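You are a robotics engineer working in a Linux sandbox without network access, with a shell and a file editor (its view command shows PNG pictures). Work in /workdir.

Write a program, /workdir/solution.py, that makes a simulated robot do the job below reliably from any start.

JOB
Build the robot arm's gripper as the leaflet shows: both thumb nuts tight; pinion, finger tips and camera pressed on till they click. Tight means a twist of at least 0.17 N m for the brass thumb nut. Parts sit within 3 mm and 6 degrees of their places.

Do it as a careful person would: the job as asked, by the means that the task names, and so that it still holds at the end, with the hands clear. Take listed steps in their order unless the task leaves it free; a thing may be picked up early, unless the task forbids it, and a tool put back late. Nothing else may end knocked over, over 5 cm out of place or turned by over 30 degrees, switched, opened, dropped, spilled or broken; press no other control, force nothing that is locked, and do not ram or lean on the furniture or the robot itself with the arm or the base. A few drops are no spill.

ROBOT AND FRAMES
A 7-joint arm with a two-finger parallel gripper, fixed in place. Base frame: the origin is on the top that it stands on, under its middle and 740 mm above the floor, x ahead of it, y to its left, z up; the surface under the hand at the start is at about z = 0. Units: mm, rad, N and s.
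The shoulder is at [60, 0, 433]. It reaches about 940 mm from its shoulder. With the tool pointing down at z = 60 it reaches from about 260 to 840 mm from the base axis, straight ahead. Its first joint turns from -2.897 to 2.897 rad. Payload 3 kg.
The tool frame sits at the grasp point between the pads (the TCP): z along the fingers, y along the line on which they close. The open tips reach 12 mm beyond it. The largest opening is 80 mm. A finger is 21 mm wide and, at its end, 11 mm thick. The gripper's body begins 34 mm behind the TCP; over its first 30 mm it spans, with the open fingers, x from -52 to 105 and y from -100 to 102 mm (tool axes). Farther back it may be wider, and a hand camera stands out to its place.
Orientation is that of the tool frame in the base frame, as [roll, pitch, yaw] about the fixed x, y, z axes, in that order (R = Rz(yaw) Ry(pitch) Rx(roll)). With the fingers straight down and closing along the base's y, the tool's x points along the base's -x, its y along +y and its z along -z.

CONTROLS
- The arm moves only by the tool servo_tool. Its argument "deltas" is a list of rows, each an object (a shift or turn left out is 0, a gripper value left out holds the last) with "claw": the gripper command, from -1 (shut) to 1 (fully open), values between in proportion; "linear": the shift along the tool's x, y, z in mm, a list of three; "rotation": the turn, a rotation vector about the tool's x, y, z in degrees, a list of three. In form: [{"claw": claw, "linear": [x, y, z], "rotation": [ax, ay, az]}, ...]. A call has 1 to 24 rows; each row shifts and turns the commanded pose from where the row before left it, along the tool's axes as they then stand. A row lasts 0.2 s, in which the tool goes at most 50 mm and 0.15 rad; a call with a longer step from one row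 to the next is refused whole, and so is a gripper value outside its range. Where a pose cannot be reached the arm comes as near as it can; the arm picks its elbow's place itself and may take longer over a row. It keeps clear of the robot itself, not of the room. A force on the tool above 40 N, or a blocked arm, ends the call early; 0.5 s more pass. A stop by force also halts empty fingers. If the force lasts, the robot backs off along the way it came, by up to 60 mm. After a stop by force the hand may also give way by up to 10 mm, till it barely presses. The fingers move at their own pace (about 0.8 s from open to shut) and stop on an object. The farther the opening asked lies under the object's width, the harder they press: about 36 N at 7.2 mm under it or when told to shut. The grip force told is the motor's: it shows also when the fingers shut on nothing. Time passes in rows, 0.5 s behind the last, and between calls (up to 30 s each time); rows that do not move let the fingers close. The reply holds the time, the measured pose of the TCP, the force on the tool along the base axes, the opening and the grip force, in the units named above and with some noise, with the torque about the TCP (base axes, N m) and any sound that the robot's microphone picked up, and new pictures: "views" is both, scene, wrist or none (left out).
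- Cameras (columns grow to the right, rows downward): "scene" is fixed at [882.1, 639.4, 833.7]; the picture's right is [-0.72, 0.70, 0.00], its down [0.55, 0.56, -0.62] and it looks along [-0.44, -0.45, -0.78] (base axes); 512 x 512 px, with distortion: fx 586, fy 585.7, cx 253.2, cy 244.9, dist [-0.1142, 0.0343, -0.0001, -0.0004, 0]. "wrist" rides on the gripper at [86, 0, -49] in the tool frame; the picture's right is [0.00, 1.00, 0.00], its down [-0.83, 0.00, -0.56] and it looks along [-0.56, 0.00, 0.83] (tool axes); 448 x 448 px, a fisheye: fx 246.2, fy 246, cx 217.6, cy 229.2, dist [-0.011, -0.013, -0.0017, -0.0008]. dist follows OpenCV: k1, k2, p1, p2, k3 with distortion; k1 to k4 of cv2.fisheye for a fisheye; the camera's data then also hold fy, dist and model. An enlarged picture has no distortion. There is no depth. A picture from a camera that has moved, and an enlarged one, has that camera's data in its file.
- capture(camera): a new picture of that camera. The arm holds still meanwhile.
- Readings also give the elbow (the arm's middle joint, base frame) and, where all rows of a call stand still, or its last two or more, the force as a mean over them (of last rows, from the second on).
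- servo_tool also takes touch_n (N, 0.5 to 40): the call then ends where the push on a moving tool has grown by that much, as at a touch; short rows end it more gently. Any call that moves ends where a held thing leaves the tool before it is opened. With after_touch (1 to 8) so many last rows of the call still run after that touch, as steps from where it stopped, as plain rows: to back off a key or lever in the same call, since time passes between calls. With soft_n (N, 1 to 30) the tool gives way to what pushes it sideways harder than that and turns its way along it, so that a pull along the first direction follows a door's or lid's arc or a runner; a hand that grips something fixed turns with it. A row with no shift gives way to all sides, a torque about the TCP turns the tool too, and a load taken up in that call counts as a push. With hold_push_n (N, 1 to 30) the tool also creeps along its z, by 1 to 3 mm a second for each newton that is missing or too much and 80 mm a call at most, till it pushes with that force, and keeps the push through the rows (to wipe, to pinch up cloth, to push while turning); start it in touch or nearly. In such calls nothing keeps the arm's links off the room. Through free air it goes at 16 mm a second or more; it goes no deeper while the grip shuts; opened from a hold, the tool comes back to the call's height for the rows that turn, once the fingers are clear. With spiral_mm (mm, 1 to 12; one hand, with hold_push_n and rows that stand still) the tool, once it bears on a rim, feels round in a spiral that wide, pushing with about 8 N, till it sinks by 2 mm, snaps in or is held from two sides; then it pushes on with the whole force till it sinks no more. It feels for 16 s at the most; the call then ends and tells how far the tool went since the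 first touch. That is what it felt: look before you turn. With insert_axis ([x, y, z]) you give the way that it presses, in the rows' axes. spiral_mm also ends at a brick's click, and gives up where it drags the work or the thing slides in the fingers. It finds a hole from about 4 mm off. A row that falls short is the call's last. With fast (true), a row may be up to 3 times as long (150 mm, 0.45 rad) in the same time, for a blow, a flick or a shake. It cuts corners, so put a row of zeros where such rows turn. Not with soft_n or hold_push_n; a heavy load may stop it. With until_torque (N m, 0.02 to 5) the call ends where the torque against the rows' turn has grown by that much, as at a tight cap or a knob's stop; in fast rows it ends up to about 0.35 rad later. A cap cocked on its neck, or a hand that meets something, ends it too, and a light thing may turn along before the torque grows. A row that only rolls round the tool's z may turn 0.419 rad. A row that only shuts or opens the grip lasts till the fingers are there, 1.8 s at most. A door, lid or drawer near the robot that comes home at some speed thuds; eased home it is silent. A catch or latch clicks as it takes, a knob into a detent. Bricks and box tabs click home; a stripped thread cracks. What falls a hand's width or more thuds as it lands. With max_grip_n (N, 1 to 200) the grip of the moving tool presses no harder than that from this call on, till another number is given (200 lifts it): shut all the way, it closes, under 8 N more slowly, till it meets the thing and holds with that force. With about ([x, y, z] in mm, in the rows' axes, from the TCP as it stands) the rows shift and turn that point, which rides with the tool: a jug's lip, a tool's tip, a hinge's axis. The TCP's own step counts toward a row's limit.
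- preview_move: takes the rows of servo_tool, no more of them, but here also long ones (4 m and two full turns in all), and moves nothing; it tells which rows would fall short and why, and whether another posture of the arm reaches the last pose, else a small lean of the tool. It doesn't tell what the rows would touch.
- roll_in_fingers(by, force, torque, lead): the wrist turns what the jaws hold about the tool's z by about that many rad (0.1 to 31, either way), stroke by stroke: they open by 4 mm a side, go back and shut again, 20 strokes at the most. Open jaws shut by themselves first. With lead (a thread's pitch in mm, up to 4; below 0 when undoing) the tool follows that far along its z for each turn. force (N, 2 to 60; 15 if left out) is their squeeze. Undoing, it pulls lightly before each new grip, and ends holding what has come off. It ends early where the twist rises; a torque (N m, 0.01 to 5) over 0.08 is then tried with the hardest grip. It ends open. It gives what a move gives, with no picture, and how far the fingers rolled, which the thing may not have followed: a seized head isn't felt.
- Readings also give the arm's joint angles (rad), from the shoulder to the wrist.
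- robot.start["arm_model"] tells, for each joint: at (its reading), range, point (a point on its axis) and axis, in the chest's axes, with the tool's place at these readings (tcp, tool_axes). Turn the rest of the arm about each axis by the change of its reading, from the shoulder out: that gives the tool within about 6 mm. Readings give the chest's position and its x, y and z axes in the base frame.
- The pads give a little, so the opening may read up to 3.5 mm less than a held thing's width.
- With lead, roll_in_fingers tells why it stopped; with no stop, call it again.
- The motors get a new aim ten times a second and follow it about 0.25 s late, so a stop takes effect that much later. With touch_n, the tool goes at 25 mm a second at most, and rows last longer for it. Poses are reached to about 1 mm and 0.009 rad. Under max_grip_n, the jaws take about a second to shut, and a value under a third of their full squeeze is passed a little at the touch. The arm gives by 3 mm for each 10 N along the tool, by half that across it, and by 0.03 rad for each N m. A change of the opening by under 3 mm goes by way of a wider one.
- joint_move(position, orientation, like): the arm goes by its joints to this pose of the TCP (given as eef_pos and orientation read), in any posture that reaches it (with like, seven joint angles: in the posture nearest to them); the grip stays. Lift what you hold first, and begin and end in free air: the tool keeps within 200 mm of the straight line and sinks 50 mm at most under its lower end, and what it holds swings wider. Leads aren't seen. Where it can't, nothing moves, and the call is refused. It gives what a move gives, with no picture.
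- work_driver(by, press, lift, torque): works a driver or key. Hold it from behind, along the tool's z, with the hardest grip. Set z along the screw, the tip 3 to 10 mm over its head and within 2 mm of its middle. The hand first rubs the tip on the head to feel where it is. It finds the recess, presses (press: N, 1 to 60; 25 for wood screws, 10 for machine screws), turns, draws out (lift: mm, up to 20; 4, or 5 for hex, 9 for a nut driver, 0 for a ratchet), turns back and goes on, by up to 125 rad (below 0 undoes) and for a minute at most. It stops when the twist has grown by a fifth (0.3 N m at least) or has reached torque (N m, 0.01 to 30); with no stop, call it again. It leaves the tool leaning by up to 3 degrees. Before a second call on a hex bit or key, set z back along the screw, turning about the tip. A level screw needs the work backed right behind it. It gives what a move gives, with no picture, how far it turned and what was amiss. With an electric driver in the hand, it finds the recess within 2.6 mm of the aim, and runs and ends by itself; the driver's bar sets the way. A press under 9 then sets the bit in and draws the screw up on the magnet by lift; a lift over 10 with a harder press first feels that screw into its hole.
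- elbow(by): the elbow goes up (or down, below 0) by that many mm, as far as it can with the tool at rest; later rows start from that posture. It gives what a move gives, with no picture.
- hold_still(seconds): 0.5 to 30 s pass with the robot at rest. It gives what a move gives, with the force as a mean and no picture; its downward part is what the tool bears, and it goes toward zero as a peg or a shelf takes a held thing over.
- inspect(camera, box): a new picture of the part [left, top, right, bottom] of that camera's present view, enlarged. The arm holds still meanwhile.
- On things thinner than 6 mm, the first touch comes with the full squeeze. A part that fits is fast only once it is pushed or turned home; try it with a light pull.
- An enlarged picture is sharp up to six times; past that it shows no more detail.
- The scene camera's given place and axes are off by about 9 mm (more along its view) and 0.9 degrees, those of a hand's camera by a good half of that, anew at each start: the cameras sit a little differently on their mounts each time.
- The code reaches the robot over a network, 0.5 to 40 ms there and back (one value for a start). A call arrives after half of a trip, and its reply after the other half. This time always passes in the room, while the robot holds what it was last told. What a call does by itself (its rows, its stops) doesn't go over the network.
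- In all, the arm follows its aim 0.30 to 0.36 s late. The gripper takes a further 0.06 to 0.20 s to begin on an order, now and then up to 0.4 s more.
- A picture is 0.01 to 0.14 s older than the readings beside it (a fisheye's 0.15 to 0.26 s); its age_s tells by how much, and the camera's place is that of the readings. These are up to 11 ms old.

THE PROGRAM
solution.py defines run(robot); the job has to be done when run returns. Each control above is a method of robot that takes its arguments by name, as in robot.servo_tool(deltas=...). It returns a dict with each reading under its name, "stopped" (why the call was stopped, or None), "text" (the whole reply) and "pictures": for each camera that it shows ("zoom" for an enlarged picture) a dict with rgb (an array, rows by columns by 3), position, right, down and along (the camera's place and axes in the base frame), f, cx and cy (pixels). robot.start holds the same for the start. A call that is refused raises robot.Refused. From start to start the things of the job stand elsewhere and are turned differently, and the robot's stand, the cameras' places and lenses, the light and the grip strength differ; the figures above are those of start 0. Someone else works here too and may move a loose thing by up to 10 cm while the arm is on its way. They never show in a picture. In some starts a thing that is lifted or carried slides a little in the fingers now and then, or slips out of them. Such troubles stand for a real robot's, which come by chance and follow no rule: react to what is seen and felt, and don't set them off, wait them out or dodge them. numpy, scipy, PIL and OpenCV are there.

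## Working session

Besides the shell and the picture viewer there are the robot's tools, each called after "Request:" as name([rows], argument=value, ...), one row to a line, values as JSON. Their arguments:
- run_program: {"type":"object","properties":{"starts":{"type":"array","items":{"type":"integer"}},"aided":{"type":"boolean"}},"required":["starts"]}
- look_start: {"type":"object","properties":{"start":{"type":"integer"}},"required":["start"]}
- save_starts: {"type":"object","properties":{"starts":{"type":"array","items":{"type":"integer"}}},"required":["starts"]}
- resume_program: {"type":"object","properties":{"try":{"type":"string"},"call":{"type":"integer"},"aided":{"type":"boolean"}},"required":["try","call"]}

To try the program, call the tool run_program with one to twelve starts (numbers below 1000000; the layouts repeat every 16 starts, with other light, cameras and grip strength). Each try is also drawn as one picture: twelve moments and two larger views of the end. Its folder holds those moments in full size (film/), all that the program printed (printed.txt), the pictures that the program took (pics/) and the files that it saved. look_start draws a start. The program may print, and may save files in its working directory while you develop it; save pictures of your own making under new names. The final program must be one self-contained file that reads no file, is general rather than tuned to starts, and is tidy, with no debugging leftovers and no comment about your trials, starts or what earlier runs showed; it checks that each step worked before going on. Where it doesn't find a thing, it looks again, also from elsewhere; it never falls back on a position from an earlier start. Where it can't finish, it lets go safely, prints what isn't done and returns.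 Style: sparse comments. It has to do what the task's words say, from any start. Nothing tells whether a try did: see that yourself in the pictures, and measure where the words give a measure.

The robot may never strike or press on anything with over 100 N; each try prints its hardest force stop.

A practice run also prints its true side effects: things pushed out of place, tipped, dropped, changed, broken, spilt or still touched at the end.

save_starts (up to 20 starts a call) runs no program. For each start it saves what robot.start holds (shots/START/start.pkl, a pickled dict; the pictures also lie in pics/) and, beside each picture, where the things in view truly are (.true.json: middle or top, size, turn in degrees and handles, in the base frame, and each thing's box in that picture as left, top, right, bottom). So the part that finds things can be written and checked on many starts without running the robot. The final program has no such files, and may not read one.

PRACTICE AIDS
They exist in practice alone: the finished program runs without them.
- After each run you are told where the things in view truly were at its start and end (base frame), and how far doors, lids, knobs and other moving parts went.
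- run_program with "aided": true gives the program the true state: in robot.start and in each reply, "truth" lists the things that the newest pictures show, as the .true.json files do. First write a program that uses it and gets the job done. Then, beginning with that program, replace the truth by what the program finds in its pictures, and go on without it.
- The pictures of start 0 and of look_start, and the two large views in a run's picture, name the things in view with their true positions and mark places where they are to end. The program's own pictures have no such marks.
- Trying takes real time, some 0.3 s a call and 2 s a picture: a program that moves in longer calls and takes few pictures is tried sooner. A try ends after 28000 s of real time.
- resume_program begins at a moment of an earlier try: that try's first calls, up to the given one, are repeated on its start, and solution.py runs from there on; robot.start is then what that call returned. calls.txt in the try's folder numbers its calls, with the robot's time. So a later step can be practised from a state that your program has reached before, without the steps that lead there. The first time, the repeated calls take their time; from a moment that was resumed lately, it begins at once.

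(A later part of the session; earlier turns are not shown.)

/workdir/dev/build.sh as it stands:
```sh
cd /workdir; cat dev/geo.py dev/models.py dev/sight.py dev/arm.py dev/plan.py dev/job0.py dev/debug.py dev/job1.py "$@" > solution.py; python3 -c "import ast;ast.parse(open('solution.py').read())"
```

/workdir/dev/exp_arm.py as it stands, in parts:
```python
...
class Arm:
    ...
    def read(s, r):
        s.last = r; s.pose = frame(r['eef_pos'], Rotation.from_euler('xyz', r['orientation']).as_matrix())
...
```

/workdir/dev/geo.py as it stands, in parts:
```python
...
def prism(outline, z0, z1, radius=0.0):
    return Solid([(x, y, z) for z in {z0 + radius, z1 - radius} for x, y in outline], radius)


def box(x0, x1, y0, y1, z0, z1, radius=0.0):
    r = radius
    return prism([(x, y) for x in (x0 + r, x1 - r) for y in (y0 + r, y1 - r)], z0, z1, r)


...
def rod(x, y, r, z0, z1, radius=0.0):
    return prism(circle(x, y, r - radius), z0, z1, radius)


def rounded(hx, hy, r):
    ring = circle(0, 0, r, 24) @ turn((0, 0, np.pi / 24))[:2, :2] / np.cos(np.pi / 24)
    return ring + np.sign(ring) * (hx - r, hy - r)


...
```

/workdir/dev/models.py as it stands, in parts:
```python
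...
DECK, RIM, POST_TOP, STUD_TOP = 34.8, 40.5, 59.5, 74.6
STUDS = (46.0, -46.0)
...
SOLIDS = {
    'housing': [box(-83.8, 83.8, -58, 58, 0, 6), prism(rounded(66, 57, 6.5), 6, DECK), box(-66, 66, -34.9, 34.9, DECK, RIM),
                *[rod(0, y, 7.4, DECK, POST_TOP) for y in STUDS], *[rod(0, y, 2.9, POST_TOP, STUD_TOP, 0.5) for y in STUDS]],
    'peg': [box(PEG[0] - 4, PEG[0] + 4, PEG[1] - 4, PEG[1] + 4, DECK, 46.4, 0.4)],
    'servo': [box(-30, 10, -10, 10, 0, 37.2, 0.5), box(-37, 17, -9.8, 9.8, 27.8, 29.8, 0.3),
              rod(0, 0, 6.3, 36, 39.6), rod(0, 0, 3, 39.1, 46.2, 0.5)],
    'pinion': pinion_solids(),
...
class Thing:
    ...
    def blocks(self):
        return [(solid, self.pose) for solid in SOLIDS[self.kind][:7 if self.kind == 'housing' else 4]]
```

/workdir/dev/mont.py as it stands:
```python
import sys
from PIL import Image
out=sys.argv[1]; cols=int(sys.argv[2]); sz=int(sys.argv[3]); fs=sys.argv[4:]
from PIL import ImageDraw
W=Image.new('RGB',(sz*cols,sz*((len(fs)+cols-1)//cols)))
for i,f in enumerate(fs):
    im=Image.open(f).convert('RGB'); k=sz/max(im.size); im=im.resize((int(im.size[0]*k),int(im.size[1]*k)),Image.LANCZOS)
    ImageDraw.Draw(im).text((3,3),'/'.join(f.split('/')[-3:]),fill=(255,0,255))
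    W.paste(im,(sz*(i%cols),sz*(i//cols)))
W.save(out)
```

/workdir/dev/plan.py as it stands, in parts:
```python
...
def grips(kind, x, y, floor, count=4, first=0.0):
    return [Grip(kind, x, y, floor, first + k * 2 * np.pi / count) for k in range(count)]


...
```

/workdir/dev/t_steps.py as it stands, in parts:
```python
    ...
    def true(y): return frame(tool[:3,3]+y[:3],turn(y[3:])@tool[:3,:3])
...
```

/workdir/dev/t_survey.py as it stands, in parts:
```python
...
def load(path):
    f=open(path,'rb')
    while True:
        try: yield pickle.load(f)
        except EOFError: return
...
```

```bash
cd /workdir && cat dev/plan.py && cat dev/job0.py && cat dev/debug.py && cat dev/job1.py && cat dev/t_plan.py
```

```text
# ---------------------------------------------------------------- choosing a grip

class Grip:
    """A way to hold a part: over (x, y) of it, with the finger ends at height `floor`."""

    def __init__(self, kind, x, y, floor, yaw, lean=0.0):
        self.kind, self.x, self.y, self.floor, self.yaw, self.lean = kind, x, y, floor, yaw, lean
        self.pose = frame((x, y, floor + 12 * np.cos(lean) + 10.5 * abs(np.sin(lean))), down(yaw) @ turn((0, lean, 0)))

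    @property
    def width(self):
        x, y, z = apply(inverse(self.pose), SURFACES[self.kind]).T
        return 2 * np.abs(y[(np.abs(x) < 11) & (z < 12.5) & (np.abs(y) < 32)]).max(initial=0)

    @property
    def depth(self):
        """How far the fingers reach down the part's sides."""
        x, y, z = apply(inverse(self.pose), SURFACES[self.kind]).T
        return 12 - z[(np.abs(x) < 25) & (np.abs(y) < 25)].min()


def grips(kind, x, y, floor, count=4, first=0.0):
    return [Grip(kind, x, y, floor, first + k * 2 * np.pi / count) for k in range(count)]


GRIPS = {
    'servo': grips('servo', -10, 0, 30.5, 2),
    'pinion': grips('pinion', 0, 0, 2.2, 16, np.pi / 16),
    'jaw': grips('jaw', 0, 0, 26.5),
    'bridge': grips('bridge', 0, 0, 6),
    'nut': grips('nut', 0, 0, 3, 24),
    'tip': grips('tip', 0, 0, 7) + grips('tip', 0, 0, 14),
    'camera': grips('camera', 0, 0, 10) + grips('camera', 0, 0, 14.5),
}
# These do for moving a part, but have no room at its seat.
SPARE_GRIPS = {
    'servo': grips('servo', -10, 0, 18, 2),
    'jaw': [grip for x in (-38, -62) for grip in grips('jaw', x, 22.5, 10, 2)],
    'bridge': [grip for y in (-48, -35, 35, 48) for grip in grips('bridge', 0, y, 0.8, 2, np.pi / 2)],
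}


def room_to_grip(part, grip, points):
    """The opening to come in with, and the room that it leaves."""
    T = part.pose @ grip.pose
    if not (in_reach(T) and in_reach(backed(T, grip.depth + 20))):
        return 0, 0
    for gap in (14, 8):
        opening = grip.width + gap
        room = clearance(T, hand_blocks(opening), points, 8)
        if room > (3 if gap > 8 else 1.2):
            return opening, (room - (gap < 14)) * (clearance(T, hand_blocks(opening), part.points, 2) > 1)
    return 0, 0


def fitting_grips(room, part, seat, wrist):
    """Grips with room where the part lies and at its seat, best first: (grip, opening, seat as turned)."""
    points = room.points(without=part)
    seats = [seat @ flat(0, 0, 0, k * 2 * np.pi / SYMMETRY[part.kind]) for k in range(SYMMETRY[part.kind])]
    options, at_seat = [], {}
    for grip in GRIPS[part.kind]:
        opening, space = room_to_grip(part, grip, points)
        for turned in seats if space > 0 else ():
            T, P = part.pose @ grip.pose, turned @ grip.pose
            key = (*np.round(P[:3, 0], 2), grip.floor, round(grip.width))
            if key not in at_seat:
                at_seat[key] = clearance(P, hand_blocks(grip.width + 6), points, 6) if in_reach(P) else 0
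            if at_seat[key] > 1:
                effort = abs(wrist_turn(T) - wrist) + abs(wrist_turn(P) - wrist_turn(T))
                options.append((0.3 * effort + 0.3 * grip.floor - space - at_seat[key], len(options), grip, opening, turned))
    return [option[2:] for option in sorted(options)]


def shifting_grips(room, part):
    """Grips, leaning or askew if need be, that do for moving the part elsewhere: (grip, opening)."""
    points = room.points(without=part)
    skews = (0,) if part.kind in ('nut', 'pinion') else (0, -0.25, 0.25, -0.5, 0.5)
    ways = sorted(((abs(lean) + 2.5 * abs(skew), lean, skew) for lean in (0, -0.25, 0.25, -0.5, 0.5, 0.75) for skew in skews))
    options = []
    for awkward, lean, skew in ways:
        for rank, plain in enumerate((GRIPS[part.kind], SPARE_GRIPS.get(part.kind, ()))):
            for base in plain:
                grip = Grip(part.kind, base.x, base.y, base.floor, base.yaw + skew, lean)
                opening, space = room_to_grip(part, grip, points)
                if space > 0:
                    stretch = max(np.linalg.norm(wrist_of(part.pose @ grip.pose) - SHOULDER) - 690, 0)
                    options.append((awkward + 0.3 * rank + 0.02 * stretch - 0.12 * space, len(options), grip, opening))
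        if len(options) > 8:
            break
    return [option[2:] for option in sorted(options)]


def free_places(room, part, grip, seat):
    """Poses on bare table where the part can be set down with this grip and taken up again to be fitted."""
    size = np.linalg.norm(np.ptp(SURFACES[part.kind], axis=0)[:2]) / 2
    points = room.points(without=part)
    bare = cv2.distanceTransform(room.bare.astype(np.uint8), cv2.DIST_L2, 5) * CELL
    places = GROUND[::6, ::6][bare[::6, ::6] > size + 30]
    out = np.linalg.norm(places[:, :2] - SHOULDER[:2], axis=1)
    places = places[(out > 320) & (out < 660)]
    gaps = cKDTree(points[:, :2]).query(places[:, :2])[0] - size
    effort = np.linalg.norm(places - part.middle, axis=1) + 0.5 * np.linalg.norm(places - seat[:3, 3], axis=1) - 3 * np.minimum(gaps, 80)
    middle = np.mean(bounds(SOLIDS[part.kind]), 0) * (1, 1, 0)
    for i in [i for i in np.argsort(effort) if gaps[i] > 25][:25]:
        for spin in (0, 0.5, -0.5, 1, -1, 1.6, -1.6, 2.3, -2.3, 3.1):
            there = Thing(part.kind, frame(places[i], turn((0, 0, spin)) @ part.pose[:3, :3]) @ frame(-middle))
            there.pose[2, 3] = part.pose[2, 3]
            T = there.pose @ grip.pose
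            if in_reach(T) and in_reach(backed(T, 80)) and clearance(T, hand_blocks(grip.width + 14), points) > 2.5:
                others = Room()
                others.fixed, others.loose = room.fixed, [other for other in room.loose if other is not part]
                if fitting_grips(others, there, seat, 0):
                    yield there.pose
                    break


# ---------------------------------------------------------------- getting about and looking

class GiveUp(Exception):
    pass


class Scout:
    """Moves the hand about the room and keeps track of where things are."""

    def __init__(self, robot):
        self.robot = robot
        self.arm = Arm(robot)
        self.room = Room()
        self.table = None
        self.housing = None
        self.held = None

    def blocks(self):
        blocks = hand_blocks(self.arm.width)
        if self.held:
            low, high = self.held.points.min(0), self.held.points.max(0)
            blocks = np.vstack([blocks, (low[0], high[0], low[1], high[1], high[2])])
        return blocks

    def travel(self, goal):
        """Goes to goal by the lowest clear way; False if there is none."""
        arm, blocks, points = self.arm, self.blocks(), self.room.points()
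        room = min(10.0, clearance(goal, blocks, points) - 0.5)
        for height in (0, 100, 125, 150, 190, 250, 330) if room > 0 else ():
            out, over = raised(arm.aim, height), raised(goal, height)
            first = arm.angles if np.allclose(out, arm.aim) else arm.chain.posture(out)
            last = arm.chain.posture(over)
            if first is None or last is None:
                continue
            shares = np.linspace(0, 1, int(np.abs(last - first) @ (50, 50, 30, 30, 15, 20, 8)) + 3)[1:]
            way = [arm.chain.forward(first + u * (last - first))[0] for u in shares] + line_between(over, goal, 12)
            if all(clearance(T, blocks, points) > room for T in way):
                return ((np.allclose(out, arm.aim) or arm.move(out)) and arm.swing(over, last)
                        and (np.allclose(over, goal) or arm.move(goal, 30, rest=2)))
        return False

    def viewpoints(self, target, height, slants, towards=None):
        """Poses from which the camera sees the target, the handiest first."""
        turns = np.r_[wrist_turn(self.arm.aim), np.linspace(-1.57, 3.14, 7)]
        options = []
        for slant in slants:
            for side in np.arange(8 if slant else 1) * np.pi / 4:
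                eye = target + height * np.array([np.tan(slant) * np.cos(side), np.tan(slant) * np.sin(side), 1])
                if towards is not None and (target - eye)[:2] @ towards[:2] < 0:
                    continue
                for wrist in turns:
                    axes = down(wrist + np.pi + bearing(eye))
                    T = frame(eye - axes @ self.arm.mount[:3, 3], axes)
                    column, row = self.arm.pixel_of(target, T)[0]
                    if in_reach(T) and 130 < column < 310 and 60 < row < 230:
                        effort = np.linalg.norm((T - self.arm.aim)[:3, 3]) + 90 * abs(wrist_turn(T) - turns[0])
                        options.append((effort + 500 * slant + abs(column - 218), len(options), eye, T))
        return [(eye, T) for _, _, eye, T in sorted(options)]

    def go_and_look(self, target, half, height, slants=(0, 0.3, 0.55, 0.75), towards=None, part=None):
        """A picture of the target from the best place that the hand can get to, or None."""
        options = self.viewpoints(target, height, slants, towards)
        if part:
            options.sort(key=lambda option: round(5 * self.share_hidden(option[0], part, self.room.blocks())))
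        blocks, points = self.blocks(), self.room.points()
        free = (T for _, T in options if clearance(T, blocks, points) > 10)
        for _, T in zip(range(8), free):
            if self.travel(T):
                return self.arm.look(target, half)
        return None

    def find_housing(self):
        """Finds housing and leaflet in the scene camera, then measures the housing with the hand's."""
        scene = View(self.robot.start['pictures']['scene'])
        for swing in (0.6, -1.2, 0.6, None):
            table = table_tint(scene)
            rough = None if table is None else find_housing(scene, table)
            leaflet = rough and find_leaflet(scene, table, rough)
            if leaflet:
                break
            if swing is None:
                raise GiveUp('the housing and the leaflet were not found')
            about = frame(SHOULDER) @ flat(0, 0, 0, swing) @ frame(-SHOULDER)
            self.arm.move(raised(self.arm.aim, 340))
            self.arm.move(about @ self.arm.aim, rest=2)
            scene = View(self.robot.capture(camera='scene')['pictures']['scene'])
        rough = refine(scene, rough, reaches=(4, 3, 2, 2))
        self.room.fixed += [rough, leaflet]
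        self.calibrate(rough)
        rough.pose = rough.pose @ flat(0, 0, 0, np.pi * (rough.pose[:3, 0] @ self.housing.pose[:3, 0] < 0))
        error = self.housing.pose @ inverse(rough.pose)
        self.scene_pose = error @ scene.pose
        self.room.fixed[1:] = [self.housing, Thing('peg', self.housing.pose), Thing('leaflet', error @ leaflet.pose)]

    def calibrate(self, rough):
        """Fits the housing's place and the camera's mount together, from all round."""
        arm, place = self.arm, rough.pose[:3, 3]
        first = self.go_and_look(place + 30 * UP, 200, 250)
        self.table = first and table_tint(first)
        housing = self.table is not None and find_housing(first, self.table)
        if not housing:
            raise GiveUp('the hand camera does not find the housing')
        ends = [refine(first, Thing('housing', housing.pose @ flat(0, 0, 0, a))) for a in (0, np.pi)]
        housing = min(ends, key=lambda h: sample(first.ink('light'), first.project(apply(h.pose, (*PEG, 46)))[None])[0, 0])
        place, views = housing.pose[:3, 3], [first]
        stations = [(-1.5, -40, 0, 150, 0), (-1.5, 50, 50, 140, 0), (0, -20, -50, 140, 0), (0, -10, 0, 150, 0.3),
                    (1.6, -30, 0, 150, 0), (3.0, 10, 40, 140, -0.3), (3.0, -50, -30, 150, 0)]
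        for wrist, back, side, height, tilt in stations if wrist_turn(arm.aim) < 0.8 else stations[::-1]:
            axes = down(wrist + np.pi + bearing(place))
            if self.travel(frame(place + axes @ (back, side, -height), axes @ turn((0, tilt, 0)))):
                views.append(arm.look(place + 30 * UP, 90))
        mount = arm.mount

        def scene(x):
            for view in views:
                view.pose = view.tool @ mount @ frame(x[4:7], turn(x[7:]))
            return [(view, flat(*x[:4]), FEATURES['housing'], view.hand) for view in views]

        start = np.r_[place[:2], 0, yaw_of(housing.pose), np.zeros(6)]
        spread = (8, 8, 0.5, 0.05, 6, 6, 10, 0.015, 0.015, 0.015)
        DEBUG(views=views, housing=housing, mount=mount)
        x, matched, _ = fit_edges(scene, start, spread, (50, 35, 25, 16, 10, 6, 4, 3, 3))
        print('calibration', x.round(3), matched)
        if matched < 0.6:
            raise GiveUp('the housing could not be measured')
        self.housing = Thing('housing', flat(*x[:4]))
        arm.mount = mount @ frame(x[4:7], turn(x[7:]))

    def note_parts(self, view):
        """Replaces what is known of the loose parts in view by what the picture shows."""
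        table = table_tint(view)
        self.table = self.table if table is None else table
        hiding = self.room.blocks() + view.hand
        seen = spot(view, self.table, hiding)
        self.room.bare |= ground_map(view, colour_masks(view, self.table)['table']) > 0.5
        DEBUG(survey=view, fixed=self.room.fixed, parts=seen)

        def in_plain_view(part):
            pixels = view.project(part.points[::20])
            return ((pixels > 5) & (pixels < len(view.rgb) - 5)).all() and self.share_hidden(view.pose[:3, 3], part, hiding) < 0.3

        seen = [part for part in seen if part.score > 0.3]
        near = lambda a, b: a.kind == b.kind and np.linalg.norm((a.middle - b.middle)[:2]) < 18
        kept = [old for old in self.room.loose if not in_plain_view(old)]
        fresh = [new for new in seen if in_plain_view(new) or not any(near(new, old) for old in kept)]
        self.room.loose = [old for old in kept if not any(near(new, old) for new in fresh)] + fresh
        return seen

    @staticmethod
    def share_hidden(eye, part, blocks):
        marks = part.points[::20]
        ways = np.linalg.norm(marks - eye, axis=1)
        rays = (marks - eye) / ways[:, None]
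        return np.mean(np.min([distance_to_block(eye, rays, *block) for block in blocks], 0) < ways - 5)

    def survey(self, wanted=None, turn_by=0.0):
        """Looks over the table on both sides of the housing; with a kind, only till one is seen."""
        for out in (1, 0, -1):
            towards = turn((0, 0, turn_by)) @ self.housing.pose[:3, 0] * out
            view = self.go_and_look(self.housing.pose[:3, 3] + 260 * towards, 300, 290, (0.3, 0.55) if out else (0, 0.3), towards)
            if view and any(part.kind == wanted for part in self.note_parts(view)):
                return

    def locate(self, kind):
        """A loose part of the kind, measured from close by."""
        for turn_by in (0, 0.5, -0.5, 1.57, None):
            for _ in range(4):
                known = [part for part in self.room.loose if part.kind == kind]
                if not known:
                    break
                part = max(known, key=lambda p: p.score - np.linalg.norm(p.middle - self.housing.middle) / 1000)
                view = self.go_and_look(part.middle, 100, 230, part=part)
                self.room.loose.remove(part)
                seen = [p for p in (self.note_parts(view) if view else ()) if p.kind == kind and p in self.room.loose]
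                for new in sorted(seen, key=lambda p: np.linalg.norm(p.middle - part.middle))[:1]:
                    fitted = refine(view, new, view.hand)
                    print('  located', kind, fitted.middle[:2].round(1), round(np.degrees(yaw_of(fitted.pose)), 1), round(new.score, 2), round(fitted.score, 2))
                    if fitted.score > 0.4:
                        new.pose = fitted.pose
                        return new
            if turn_by is not None:
                self.survey(kind, turn_by)
        raise GiveUp(f'no loose {kind} was found')


import pickle, time
np.set_printoptions(suppress=True, linewidth=200, precision=3)
LOG = []
def DEBUG(**k):
    for v in k.get('views', []): v.inks = {}
    def plain(v):
        if isinstance(v, View): return dict(picture=v.picture, pose=v.pose.copy(), tool=getattr(v, 'tool', None), width=getattr(v, 'width', None))
        if isinstance(v, Thing): return (v.kind, v.pose.copy(), v.score)
        if isinstance(v, (list, tuple)): return [plain(u) for u in v]
        return v
    with open('log.pkl', 'ab') as f: pickle.dump({n: plain(v) for n, v in k.items()}, f)
_look = Arm.look
def look(self, *a):
    v = _look(self, *a); v.width = self.width; return v
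Arm.look = look
class Spy:
    def __init__(s, robot): s.r = robot; s.n = 0
    def __getattr__(s, name):
        f = getattr(s.r, name)
        if name in ('start', 'Refused'): return f
        def call(**k):
            r = f(**k); s.n += 1
            with open('spy.txt', 'a') as o:
                keep = [l for l in r['text'].split('\n') if not l.startswith(('chest', 'elbow'))]
                o.write(f"{s.n} {name} {({a: b for a, b in k.items() if a != 'deltas'})} rows={len(k.get('deltas', []))} | " + ' | '.join(keep) + '\n')
            if r.get('truth'): TRUTH[:] = r['truth']
            return r
        return call
TRUTH = []


# ---------------------------------------------------------------- the job

class Step:
    """A part's place on the housing, and how far above it the part first meets its guide."""

    def __init__(self, name, kind, place, entry):
        self.name, self.kind, self.seat, self.entry = name, kind, flat(*place), entry


STEPS = [
    Step('servo', 'servo', (0, 0, 7, 0), 28),
    Step('pinion', 'pinion', (0, 0, 46.6, 0), 7),
    *[Step(f'jaw {k + 1}', 'jaw', (side * JAW_POST, 0, DECK, k * np.pi), 23.5) for k, side in enumerate((1, -1))],
    Step('bridge plate', 'bridge', (0, 0, POST_TOP, 0), 15.5),
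    *[Step(f'thumb nut {k + 1}', 'nut', (0, y, POST_TOP + 4, 0), 11.5) for k, y in enumerate(STUDS)],
    *[Step(f'finger tip {k + 1}', 'tip', (side * JAW_POST, 0, DECK + 43.8, 0), 13.5) for k, side in enumerate((1, -1))],
    Step('camera', 'camera', (*PEG, DECK, 0), 12),
]


class Builder(Scout):
    def say(self, tag):
        r = self.arm.reply
        extra = [l for l in r['text'].split('\n') if l.split(':')[0] not in ('time', 'eef_pos', 'orientation', 'contact_force', 'mean force', 'moment', 'grip_width', 'grasp_force', 'joint angles', 'elbow', 'chest position', 'chest axes') and not l.startswith(('joints allow', 'stops so far'))]
        print('   ', tag, r['time'], 'tcp', apply(inverse(self.housing.pose), self.arm.pose[:3, 3]).round(1), 'F', self.arm.force.round(1), r['moment'], 'w', r['grip_width'], r['grasp_force'], [e[:260] for e in extra])

    def look_in_hand(self):
        arm, held = self.arm, self.held
        view = arm.look(apply(arm.pose, held.middle), 0.5 * np.linalg.norm(np.ptp(SURFACES[held.kind], axis=0)) + 10)

        def pose(x):
            return frame(x[:3], turn(x[3:])) @ held.pose
        x, matched, sd = fit_edges(lambda x: [(view, view.tool @ pose(x), FEATURES[held.kind], view.hand)], np.zeros(6),
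                                   (3, 0.5, 3, 0.01, 0.08, 0.02), (25, 16, 10, 6, 4, 3))
        DEBUG(inhand=view, held=held, x=x)
        print('    in hand', x.round(3), round(matched, 2), sd.round(3))

    def pick(self, part, grip, opening):
        arm = self.arm
        arm.grip(opening)
        if not self.travel(backed(part.pose @ grip.pose, grip.depth + 20)):
            return 'no way'
        view = arm.look(part.middle, 0.5 * np.linalg.norm(np.ptp(SURFACES[part.kind], axis=0)) + 12)
        now = refine(view, part, view.hand, (20, 12, 8, 5, 3, 3))
        DEBUG(close=view, part=now)
        print('    close', (now.middle - part.middle).round(2), rotation_between(part.pose, now.pose).round(3), round(now.score, 2))
        if now.score < 0.45:
            return 'moved'
        part.pose = now.pose
        T = part.pose @ grip.pose
        arm.settle(backed(T, grip.depth + 5))
        arm.move(T, 5, touch_n=6)
        self.say('down')
        before = arm.pose.copy()
        arm.grip(0)
        self.say('shut')
        pose = inverse(before) @ part.pose
        pose[1, 3] = inverse(grip.pose)[1, 3]
        self.room.loose.remove(part)
        self.held = Thing(part.kind, pose)
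        self.look_in_hand()
        arm.move(shifted(arm.aim, 40 * UP), 15)
        self.say('lifted')
        return 'ok'

    def push(self, force, rows=8, **options):
        arm = self.arm
        arm.follow([arm.aim] * rows, hold_push_n=force, **options)
        arm.aim = backed(arm.pose, -0.3 * abs(arm.force[2]))
        self.say(f'push {force} {options}')

    def place(self, step, seat, grip):
        arm = self.arm
        P = seat @ inverse(self.held.pose)
        top = max(thing.points[:, 2].max() for thing in self.room.fixed[3:] + [self.housing] if thing.kind != 'leaflet')
        print('    travel', self.travel(shifted(P, (top + 12 - seat[2, 3]) * UP)))
        arm.settle(shifted(P, (step.entry + 5) * UP))
        self.look_in_hand()
        self.say('over')
        arm.move(shifted(P, -1.5 * UP), 3, touch_n=4)
        self.say(f'in, left {arm.pose[2, 3] - P[2, 3]:.1f}')
        if step.kind == 'nut':
            self.push(4)
            for _ in range(5):
                arm.note(self.robot.roll_in_fingers(by=12, force=15, torque=0.25, lead=1.0))
                self.say('roll')
                arm.aim = arm.pose.copy()
                if 'twist' in arm.reply['text']:
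                    break
        elif step.kind in ('pinion', 'tip', 'camera'):
            for force in (8, 14, 20, 28):
                self.push(force)
                print('      left', round(arm.pose[2, 3] - P[2, 3], 1))
                if arm.clicked:
                    break
        elif arm.pose[2, 3] - P[2, 3] > 2.5:
            self.push(10, spiral_mm=3)
            print('      left', round(arm.pose[2, 3] - P[2, 3], 1))
        if step.kind != 'nut':
            arm.move(backed(arm.aim, 0.3 * abs(arm.force[2])))
        arm.grip(grip.width + 6)
        self.say('open')
        self.held = None
        arm.move(raised(arm.aim, top + 45), 15)
        self.room.fixed.append(Thing(step.kind, seat))
        view = arm.look(apply(seat, (0, 0, 15)), 60)
        DEBUG(after=view, fixed=self.room.fixed)
        for t in TRUTH:
            if np.linalg.norm(np.array(t['centre']) - Thing(step.kind, seat).middle) < 14:
                print('    truth', t['name'], apply(inverse(self.housing.pose), t['centre']).round(1), t['yaw'], t['tilt'], t['foot_top_z'], {k: v for k, v in t.items() if k not in ('name', 'centre', 'yaw', 'tilt', 'foot_top_z', 'size', 'box')})

    def shift(self, part, seat):
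        arm = self.arm
        for grip, opening in shifting_grips(self.room, part)[:4]:
            there = next(free_places(self.room, part, grip, seat), None)
            print('  shift', grip.x, grip.y, grip.floor, round(grip.yaw, 2), grip.lean, None if there is None else there[:2, 3].round())
            if there is None:
                continue
            result = self.pick(part, grip, opening)
            if result == 'moved':
                return
            if result == 'ok':
                T = there @ inverse(self.held.pose)
                print('    travel', self.travel(shifted(T, 25 * UP)))
                arm.move(shifted(T, -2 * UP), 5, touch_n=3)
                self.say('set down')
                arm.grip(opening)
                self.held = None
                arm.move(backed(arm.aim, grip.depth + 20), 15)
                self.room.loose.append(Thing(part.kind, there))
                return

    def fit(self, step):
        seat = self.housing.pose @ step.seat
        print(step.name, self.arm.reply['time'])
        for _ in range(4):
            part = self.locate(step.kind)
            options = fitting_grips(self.room, part, seat, wrist_turn(self.arm.aim))
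            print('  options', len(options))
            if not options:
                self.shift(part, seat)
            for grip, opening, turned in options[:3]:
                result = self.pick(part, grip, opening)
                print('  pick', result, round(grip.yaw, 2), grip.width, grip.floor)
                if result == 'ok':
                    return self.place(step, turned, grip)
                if result == 'moved':
                    break
        raise GiveUp('no grip')


def run(robot):
    builder = Builder(Spy(robot))
    builder.find_housing()
    builder.survey()
    print([(p.kind, *p.middle[:2].round().astype(int).tolist(), round(p.score, 2)) for p in builder.room.loose])
    for step in STEPS:
        builder.fit(step)
import sys,json,pickle,time
exec(''.join(open(f'dev/{n}.py').read() for n in ('geo','models','sight','arm','plan')))
src=open('dev/job1.py').read(); exec(src[src.index('class Step'):src.index('class Builder')])
LAY=pickle.load(open('dev/layouts.pkl','rb'))
for i in map(int,sys.argv[1:]):
    d=LAY[i]; room=Room(); room.fixed+=[Thing('housing',d['H']),Thing('peg',d['H']),Thing('leaflet',d['L'])]; room.loose=[Thing(*p) for p in d['parts']]; room.bare=d['bare']
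    line=[]; t0=time.time()
    for step in STEPS:
        seat=d['H']@step.seat
        c=[p for p in room.loose if p.kind==step.kind]; part=min(c,key=lambda p:np.linalg.norm(p.middle-seat[:3,3]))
        o=fitting_grips(room,part,seat,0)
        if o: line.append(f'{step.kind[:3]}')
        else:
            g=shifting_grips(room,part)
            if not g: line.append(f'{step.kind[:3]}:NONE{part.middle[:2].round()}')
            else:
                g,op=g[0]; th=next(free_places(room,part,g,seat),None)
                line.append(f'{step.kind[:3]}:[{part.middle[:2].round()} {g.x},{g.y},{g.floor} yaw{g.yaw:.2f} lean{g.lean} room{room_to_grip(part,g,room.points(part))[1]:.1f} ->{None if th is None else th[:2,3].round()}]')
        room.loose.remove(part); room.fixed.append(Thing(step.kind,seat))
    print(i,' '.join(line),round(time.time()-t0,1))
```

View /workdir/start0/pics/000_scene.png

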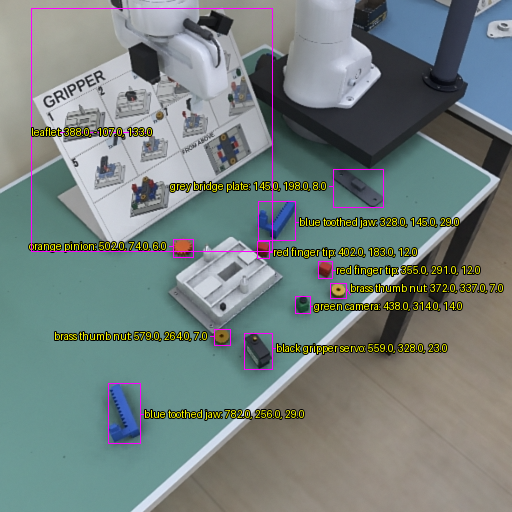

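```bash
cd /workdir && ls runs runs/017* shots/0 shots/0/pics && python3 -c "
import json
d=json.load(open('shots/0/pics/000_scene.true.json'))
for t in (d if isinstance(d,list) else d['things']): print(t)
"
```

```text
runs:
002_start0
003_start0
004_start0
005_start5
006_start0
007_start0
008_start0
009_start0
010_start0
011_start0
012_start0
013_start0
014_start1
014_start7
015_start1
016_start0
017_start6

runs/017_start6:
calls.txt
film
film.png
log.pkl
pics
printed.txt
solution.py
spy.txt

shots/0:
pics
start.pkl

shots/0/pics:
000_scene.json
000_scene.png
000_scene.true.json
000_wrist.json
000_wrist.png
000_wrist.true.json
{'name': 'black gripper servo', 'centre': [559.0, 328.0, 23.0], 'size': [54.0, 20.0, 46.0], 'yaw': 78.0, 'tilt': 0, 'foot_top_z': [0.0, 47.0], 'box': [244, 333, 272, 369]}
{'name': 'blue toothed jaw', 'centre': [782.0, 256.0, 29.0], 'size': [81.0, 39.0, 57.0], 'yaw': 73.0, 'tilt': 0, 'foot_top_z': [0.0, 57.0], 'box': [108, 383, 140, 443]}
{'name': 'blue toothed jaw', 'centre': [328.0, 145.0, 29.0], 'size': [81.0, 39.0, 57.0], 'yaw': 17.0, 'tilt': 0, 'foot_top_z': [0.0, 57.0], 'box': [258, 201, 295, 240]}
{'name': 'grey bridge plate', 'centre': [145.0, 198.0, 8.0], 'size': [38.0, 114.0, 16.0], 'yaw': -3.0, 'tilt': 0, 'foot_top_z': [0.0, 16.0], 'box': [333, 169, 383, 207]}
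{'name': 'orange pinion', 'centre': [502.0, 74.0, 6.0], 'size': [36.0, 36.0, 11.0], 'yaw': -92.0, 'tilt': 0, 'foot_top_z': [0.0, 11.0], 'box': [173, 239, 193, 257]}
{'name': 'red finger tip', 'centre': [355.0, 291.0, 12.0], 'size': [15.0, 20.0, 23.0], 'yaw': -165.0, 'tilt': 0, 'foot_top_z': [0.0, 23.0], 'box': [318, 261, 332, 278]}
{'name': 'red finger tip', 'centre': [402.0, 183.0, 12.0], 'size': [15.0, 20.0, 23.0], 'yaw': 26.0, 'tilt': 0, 'foot_top_z': [0.0, 23.0], 'box': [257, 241, 269, 258]}
{'name': 'brass thumb nut', 'centre': [579.0, 264.0, 7.0], 'size': [25.0, 25.0, 14.0], 'yaw': -120.0, 'tilt': 0, 'foot_top_z': [0.0, 14.0], 'box': [214, 329, 230, 345]}
{'name': 'brass thumb nut', 'centre': [372.0, 337.0, 7.0], 'size': [25.0, 25.0, 14.0], 'yaw': 147.0, 'tilt': 0, 'foot_top_z': [0.0, 14.0], 'box': [330, 283, 346, 298]}
{'name': 'green camera', 'centre': [438.0, 314.0, 14.0], 'size': [18.0, 18.0, 28.0], 'yaw': -22.0, 'tilt': 0, 'foot_top_z': [0.0, 28.0], 'box': [295, 296, 310, 313]}
{'name': 'leaflet', 'centre': [388.0, -107.0, 133.0], 'size': [420.0, 193.0, 265.0], 'yaw': 180.0, 'tilt': 0, 'foot_top_z': [0.0, 265.0], 'box': [31, 8, 272, 251]}
```

```bash
cd /workdir && ls runs/017_start6/pics runs/012_start0/pics && cat runs/012_start0/printed.txt | tail -40
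```

```text
runs/012_start0/pics:
000_scene.json
000_scene.png
000_wrist.json
000_wrist.png
003_zoom.json
003_zoom.png
007_zoom.json
007_zoom.png
010_zoom.json
010_zoom.png
014_zoom.json
014_zoom.png
017_zoom.json
017_zoom.png
021_zoom.json
021_zoom.png
027_zoom.json
027_zoom.png
041_zoom.json
041_zoom.png
049_zoom.json
049_zoom.png
055_zoom.json
055_zoom.png
061_zoom.json
061_zoom.png
071_zoom.json
071_zoom.png
078_zoom.json
078_zoom.png
096_zoom.json
096_zoom.png

runs/017_start6/pics:
000_scene.json
000_scene.png
000_wrist.json
000_wrist.png
004_wrist.json
004_wrist.png
008_zoom.json
008_zoom.png
011_zoom.json
011_zoom.png
015_zoom.json
015_zoom.png
018_zoom.json
018_zoom.png
022_zoom.json
022_zoom.png
026_zoom.json
026_zoom.png
029_zoom.json
029_zoom.png
033_wrist.json
033_wrist.png
037_wrist.json
037_wrist.png
041_wrist.json
041_wrist.png
045_zoom.json
045_zoom.png
048_zoom.json
048_zoom.png
052_zoom.json
052_zoom.png
055_zoom.json
055_zoom.png
[500.0244 189.9123   0.6498  -0.0012  -1.2759   4.6683   9.9608   0.0064  -0.002    0.012 ] 0.9147647880763856 [0.0485 0.0366 0.2768 0.0011 0.2386 0.2714 0.2412 0.001  0.0012 0.0008]
servo [556.389 317.921  -1.787] 0.8298755186721992 [0.086 0.092 0.005]
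at 48.7 z 43.1 err (array([-0.5, -0.1,  1. ]), array([-3.,  2., -4.])) F [0.0, 0.0, -0.1] [-0.01, -0.01, -0.01] w 33.7 0.0 ["joints allow a turn about the tool's z of: [6.283, -0.349]"]
shut 50.0 z 43.1 err None F [-0.9, 0.6, 0.2] [0.0, -0.02, 0.01] w 18.9 36.0 ['mean force: [0.13, 0.33, 0.3]', "joints allow a turn about the tool's z of: [6.283, -0.349]"]
lift 51.6 z 173.8 err (array([-1.1, -3.2,  1.7]), array([-3.,  2., -2.])) F [0.9, 0.0, -1.1] [-0.01, -0.03, -0.01] w 18.9 36.0 ["joints allow a turn about the tool's z of: [6.283, -0.349]"]
fine 63.3 z 82.6 err (array([-0.1, -0.1,  1.3]), array([ 2.,  2., -7.])) F [-0.1, 0.9, -0.5] [0.02, -0.02, 0.02] w 18.9 36.2 ["joints allow a turn about the tool's z of: [2.443, -4.887]"]
in 67.4 z 50.2 err (array([ 0.3, -0.4,  3.9]), array([ 5., -0., -6.])) F [0.4, 1.4, 2.4] [0.07, -0.04, 0.01] w 18.9 35.6 ["joints allow a turn about the tool's z of: [2.443, -4.887]"]
open 68.5 z 50.3 err None F [-1.1, -0.2, 3.6] [0.17, -0.1, 0.06] w 28.2 0.1 ['mean force: [-0.46, 0.42, 3.65]', "joints allow a turn about the tool's z of: [2.443, -4.887]"]
{'name': 'black gripper servo', 'centre': [490.0, 190.0, 30.0], 'size': [54.0, 20.0, 46.0], 'yaw': 179.0, 'tilt': 0, 'foot_top_z': [7.0, 54.0]}
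pinion [502.234  74.1    -1.611] 0.9738562091503268 [0.052 0.035 0.002]
 77.0 z 49.2 err (array([-2.7,  0.3, 10.1]), array([ 2.,  7., -3.])) F [0.3, -0.4, 0.6] [-0.01, 0.0, -0.04] w 49.7 0.0 ["joints allow a turn about the tool's z of: [2.967, -4.538]", 'stops so far: 1, the hardest at 40 N', 'stopped in row 3: the force on the tool passed its limit at 40 N (the readings are from after the stop); the commanded pose is now the measured one']
at 81.0 z 44.4 err (array([ 0.4,  1.5, 30.3]), array([ 73., -13.,  33.])) F [-2.2, -5.3, 8.5] [0.7, -0.04, 0.23] w 49.7 0.1 ["joints allow a turn about the tool's z of: [2.967, -4.538]", 'stops so far: 2, the hardest at 50 N', 'stopped in row 2: the force on the tool passed its limit at 50 N (the readings are from after the stop); the commanded pose is now the measured one']
shut 82.5 z 44.9 err None F [0.2, 0.0, 0.4] [0.0, -0.03, 0.0] w 0.0 27.7 ['mean force: [-0.14, -0.55, 0.95]', "joints allow a turn about the tool's z of: [2.967, -4.538]", 'stops so far: 2, the hardest at 50 N']
lift 83.9 z 144.8 err (array([-0.4,  1.7,  0.7]), array([-12.,  -2.,  -5.])) F [-0.3, 0.1, 0.2] [-0.05, -0.01, -0.03] w 0.0 28.6 ["joints allow a turn about the tool's z of: [2.793, -4.538]", 'stops so far: 2, the hardest at 50 N']
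fine 89.7 z 102.0 err (array([-0.3, -0.2,  0. ]), array([-15.,   5.,  -1.])) F [0.0, 1.0, -0.4] [-0.01, -0.02, 0.02] w 0.0 27.7 ["joints allow a turn about the tool's z of: [2.793, -4.538]", 'stops so far: 2, the hardest at 50 N']
in 93.0 z 86.2 err (array([ 0.7,  1. , -0.8]), array([-15.,   5.,  -1.])) F [0.5, 0.5, -0.1] [0.01, 0.03, 0.0] w 0.0 28.0 ["joints allow a turn about the tool's z of: [2.793, -4.712]", 'stops so far: 2, the hardest at 50 N']
press 94.3 z 85.1 err (array([ 1. ,  1.2, -0.9]), array([-15.,   5.,  -1.])) F [-0.5, 0.2, 1.1] [-0.01, 0.01, 0.02] w 0.0 27.5 ['mean force: [0.13, 0.04, -0.08]', "joints allow a turn about the tool's z of: [2.793, -4.712]", 'stops so far: 2, the hardest at 50 N']
press 95.5 z 84.3 err (array([ 0.8,  1.1, -0.7]), array([-15.,   5.,  -1.])) F [0.1, 0.7, 0.2] [0.0, 0.01, 0.0] w 0.0 28.1 ['mean force: [-0.1, 0.34, -0.09]', "joints allow a turn about the tool's z of: [2.793, -4.712]", 'stops so far: 2, the hardest at 50 N']
press 96.8 z 83.2 err (array([ 0.7,  1.2, -0.8]), array([-15.,   5.,  -1.])) F [0.3, 0.2, -0.3] [-0.05, -0.04, 0.01] w 0.0 27.7 ['mean force: [-0.06, -0.1, -0.21]', "joints allow a turn about the tool's z of: [2.793, -4.712]", 'stops so far: 2, the hardest at 50 N']
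press 98.0 z 82.3 err (array([ 0.7,  1.3, -0.7]), array([-15.,   5.,  -1.])) F [-0.2, -0.8, -0.5] [0.02, 0.0, -0.02] w 0.0 27.9 ['mean force: [0.03, -0.08, -0.07]', "joints allow a turn about the tool's z of: [2.793, -4.712]", 'stops so far: 2, the hardest at 50 N']
press 99.3 z 81.0 err (array([ 0.6,  1.2, -1. ]), array([-15.,   5.,  -1.])) F [0.3, 0.0, 0.6] [-0.03, 0.01, 0.01] w 0.0 28.0 ['mean force: [0.24, -0.01, 0.22]', "joints allow a turn about the tool's z of: [2.793, -4.712]", 'stops so far: 2, the hardest at 50 N']
press 100.5 z 80.1 err (array([ 0.7,  0.8, -0.9]), array([-15.,   5.,  -1.])) F [-0.1, -0.7, -0.5] [-0.05, 0.01, 0.01] w 0.0 28.1 ['mean force: [0.17, 0.07, 0.16]', "joints allow a turn about the tool's z of: [2.793, -4.712]", 'stops so far: 2, the hardest at 50 N']
press 101.8 z 79.1 err (array([ 0.7,  1.1, -0.9]), array([-15.,   5.,  -1.])) F [-0.3, 1.0, 0.1] [-0.02, -0.03, 0.0] w 0.0 28.0 ['mean force: [-0.11, 0.15, -0.23]', "joints allow a turn about the tool's z of: [2.793, -4.712]", 'stops so far: 2, the hardest at 50 N']
press 103.0 z 76.8 err (array([ 0.8,  1.1, -2.2]), array([-15.,   5.,  -1.])) F [-0.1, 0.1, 0.5] [0.0, 0.0, -0.01] w 0.0 28.3 ['mean force: [-0.17, 0.3, 0.1]', "joints allow a turn about the tool's z of: [2.793, -4.712]", 'stops so far: 2, the hardest at 50 N']
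press 104.3 z 76.8 err (array([ 0.8,  1.1, -1.2]), array([-15.,   5.,  -1.])) F [0.5, 0.4, 0.3] [-0.01, 0.0, -0.01] w 0.0 27.9 ['mean force: [-0.02, -0.05, -0.27]', "joints allow a turn about the tool's z of: [2.793, -4.712]", 'stops so far: 2, the hardest at 50 N']
press 105.5 z 74.7 err (array([ 0.9,  1.2, -2.3]), array([-15.,   5.,  -1.])) F [0.1, -0.5, 0.9] [-0.02, -0.02, 0.02] w 0.0 27.7 ['mean force: [0.21, 0.07, 0.02]', "joints allow a turn about the tool's z of: [2.793, -4.712]", 'stops so far: 2, the hardest at 50 N']
open 107.2 z 74.7 err None F [0.2, -0.2, -0.6] [0.02, 0.05, -0.01] w 42.3 0.1 ['mean force: [0.0, -0.09, -0.04]', "joints allow a turn about the tool's z of: [2.793, -4.712]", 'stops so far: 2, the hardest at 50 N']
[{'name': 'orange pinion', 'centre': [502.0, 74.0, 6.0], 'size': [36.0, 36.0, 11.0], 'yaw': -92.0, 'tilt': 0, 'foot_top_z': [0.0, 11.0]}]
```

```bash
cd /workdir && python3 dev/mont.py tmp/a.png 3 520 runs/017_start6/pics/008_zoom.png runs/017_start6/pics/011_zoom.png runs/017_start6/pics/018_zoom.png runs/012_start0/pics/041_zoom.png runs/012_start0/pics/049_zoom.png runs/012_start0/pics/055_zoom.png
```

```text
(no output)
```

View /workdir/tmp/a.png

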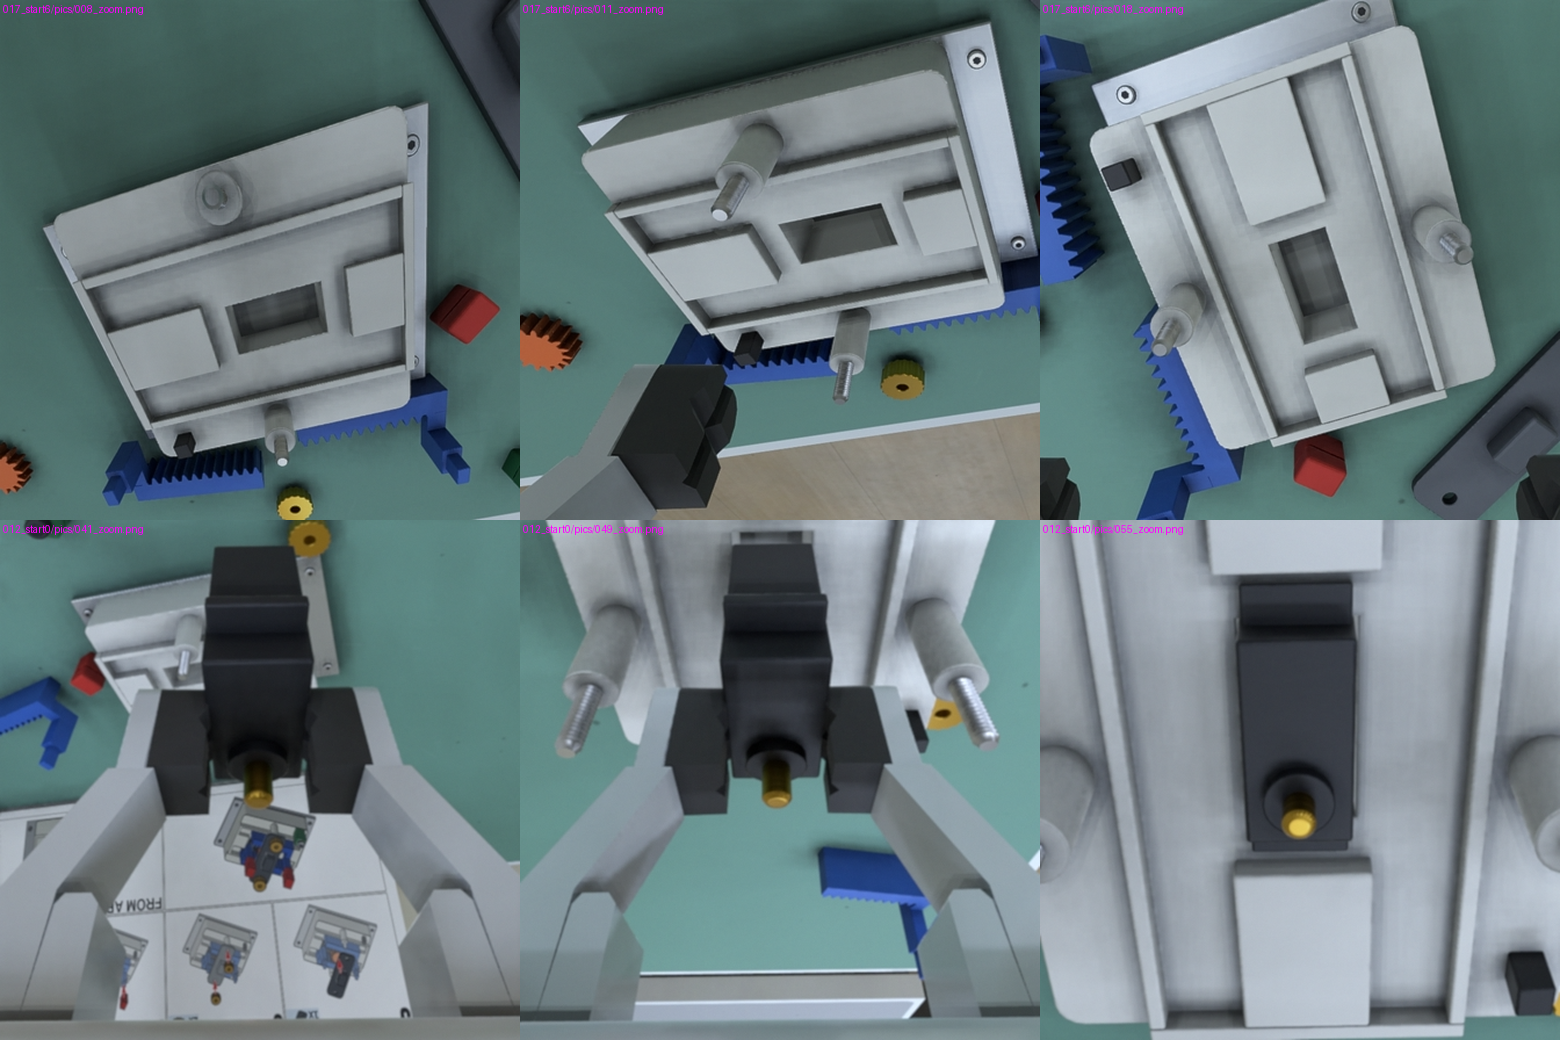

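```bash
cd /workdir && python3 - <<'E'
import re
s=open('dev/models.py').read()
s=s.replace("""    'housing': [box(-83.8, 83.8, -58, 58, 0, 6), prism(rounded(66, 57, 6.5), 6, DECK), box(-66, 66, -34.9, 34.9, DECK, RIM),
                *[rod(0, y, 7.4, DECK, POST_TOP) for y in STUDS], *[rod(0, y, 2.9, POST_TOP, STUD_TOP, 0.5) for y in STUDS]],
""","""    'housing': [box(-83.8, 83.8, -58, 58, 0, 6), prism(rounded(66, 57, 6.5), 6, DECK),
                *[rod(0, y, 7.4, DECK, POST_TOP) for y in STUDS], *[rod(0, y, 2.9, POST_TOP, STUD_TOP, 0.5) for y in STUDS],
                *[box(*sides, DECK, RIM) for sides in ((-66, 66, 31.4, 34.9), (-66, 66, -34.9, -31.4), (62, 66, -34.9, 34.9),
                                                       (-66, -62, -34.9, 34.9), (20, 62, -13.7, 13.7), (-62, -40, -13.7, 13.7))]],
""")
s=s.replace("SOLIDS[self.kind][:7 if self.kind == 'housing' else 4]","SOLIDS[self.kind][:8 if self.kind == 'housing' else 4]")
open('dev/models.py','w').write(s)
s=open('dev/plan.py').read()
s=s.replace("grips('servo', -10, 0, 30.5, 2),","grips('servo', -18, 0, 30.5, 2),")
open('dev/plan.py','w').write(s)
E
python3 dev/t_plan.py 0 1 2 3 4 5 6 7 8 9 10 11 12 13 14 15
```

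```text
0 ser pin jaw jaw:[[782. 256.] -62,22.5,10 yaw3.14 lean0 room8.0 ->[721. 191.]] bri:[[145. 198.] 0,48,0.8 yaw1.57 lean-0.5 room4.4 ->[700.  70.]] nut:[[579. 264.] 0,0,3 yaw0.00 lean0.5 room8.0 ->[640. 310.]] nut tip:[[402. 183.] 0,0,14 yaw3.14 lean-0.25 room5.8 ->[340. 220.]] tip cam 5.7
1 ser pin jaw jaw bri nut:[[399. 275.] 0,0,3 yaw0.26 lean0.5 room8.0 ->[430. 310.]] nut:[[544. 228.] 0,0,3 yaw1.31 lean0.5 room5.3 ->[610. 310.]] tip tip:[[235. 109.] 0,0,7 yaw4.71 lean-0.25 room8.0 ->[220. 310.]] cam 5.8
2 ser:[[275.   6.] -18,0,30.5 yaw3.14 lean-0.25 room8.0 ->[360. 373.]] pin jaw jaw bri nut nut tip tip cam 1.3
3 ser:[[ 493. -200.] -18,0,30.5 yaw3.14 lean-0.5 room8.0 ->[ 571. -316.]] pin jaw jaw:[[ 673. -553.] 0,0,26.5 yaw0.00 lean-0.25 room8.0 ->None] bri nut nut tip tip:[[255.  31.] 0,0,7 yaw0.00 lean-0.25 room8.0 ->[ 370. -110.]] cam 2.0
4 ser pin jaw jaw:[[818. 237.] 0,0,26.5 yaw1.57 lean-0.25 room8.0 ->None] bri nut nut tip:NONE[535. 258.] tip cam 4.3
5 ser pin jaw jaw bri:[[144. 135.] 0,48,0.8 yaw4.71 lean0.75 room8.0 ->None] nut nut tip:NONE[454. 212.] tip cam 5.0
6 ser:[[ 253. -129.] -18,0,30.5 yaw0.00 lean0.25 room8.0 ->[ 240. -259.]] pin jaw jaw bri:[[618. -75.] 0,0,6 yaw3.14 lean0.25 room8.0 ->None] nut nut tip:[[ 599. -165.] 0,0,14 yaw3.14 lean-0.5 room1.5 ->[ 550. -290.]] tip cam 4.3
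7 ser pin jaw jaw:[[659. 449.] 0,0,26.5 yaw3.14 lean-0.25 room8.0 ->[610. 332.]] bri:NONE[108. 169.] nut nut tip:[[225. 111.] 0,0,7 yaw1.57 lean-0.25 room8.0 ->[190. 310.]] tip cam 2.2
8 ser:[[553.  80.] -18,0,30.5 yaw3.14 lean-0.5 room8.0 ->[676. 108.]] pin jaw jaw:NONE[860. 235.] bri nut nut:[[401. 216.] 0,0,3 yaw3.14 lean-0.5 room3.4 ->[400.  70.]] tip tip cam 3.9
9 ser pin jaw jaw:[[830. 207.] 0,0,26.5 yaw4.71 lean-0.25 room8.0 ->None] bri nut nut tip tip cam 1.5
10 ser pin jaw jaw bri:[[183. 137.] 0,48,0.8 yaw1.32 lean-0.5 room7.4 ->None] nut nut tip:[[441. 226.] 0,0,14 yaw3.14 lean-0.25 room7.9 ->[460. 280.]] tip:[[176. 234.] 0,0,14 yaw1.57 lean0.5 room7.8 ->[220. 280.]] cam:[[447. -17.] 0,0,14.5 yaw3.14 lean-0.25 room8.0 ->[490.  10.]] 4.8
11 ser pin jaw jaw bri:[[185.  82.] 0,0,6 yaw2.89 lean-0.5 room7.2 ->None] nut nut tip tip cam 1.9
12 ser pin jaw jaw bri:[[153. 122.] 0,48,0.8 yaw1.57 lean-0.25 room8.0 ->None] nut nut tip:[[432.  42.] 0,0,14 yaw4.71 lean0.5 room7.7 ->[670.  40.]] tip cam 2.1
13 ser pin jaw jaw:[[252. -40.] 0,0,26.5 yaw4.71 lean-0.25 room8.0 ->None] bri nut nut:[[ 666. -516.] 0,0,3 yaw0.00 lean-0.25 room8.0 ->[ 580. -380.]] tip:[[ 352. -377.] 0,0,14 yaw1.32 lean0.5 room2.0 ->[ 310. -380.]] tip cam 4.8
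14 ser pin jaw:[[467. 290.] -62,22.5,10 yaw0.00 lean0 room8.0 ->[-19. 347.]] jaw bri:[[158. 179.] 0,0,6 yaw-0.50 lean0.75 room6.4 ->None] nut nut tip tip cam 2.3
15 ser pin jaw:[[402. 749.] 0,0,26.5 yaw1.57 lean-0.5 room8.0 ->[425. 532.]] jaw:[[536. 660.] 0,0,26.5 yaw0.00 lean-0.25 room8.0 ->[423. 522.]] bri nut nut tip:[[337. 399.] 0,0,14 yaw0.00 lean0.25 room7.6 ->[400. 400.]] tip cam:[[123. 267.] 0,0,10 yaw1.57 lean-0.25 room7.3 ->[ 40. 400.]] 3.6
```

```bash
cd /workdir && sh dev/build.sh
```

```text
(no output)
```

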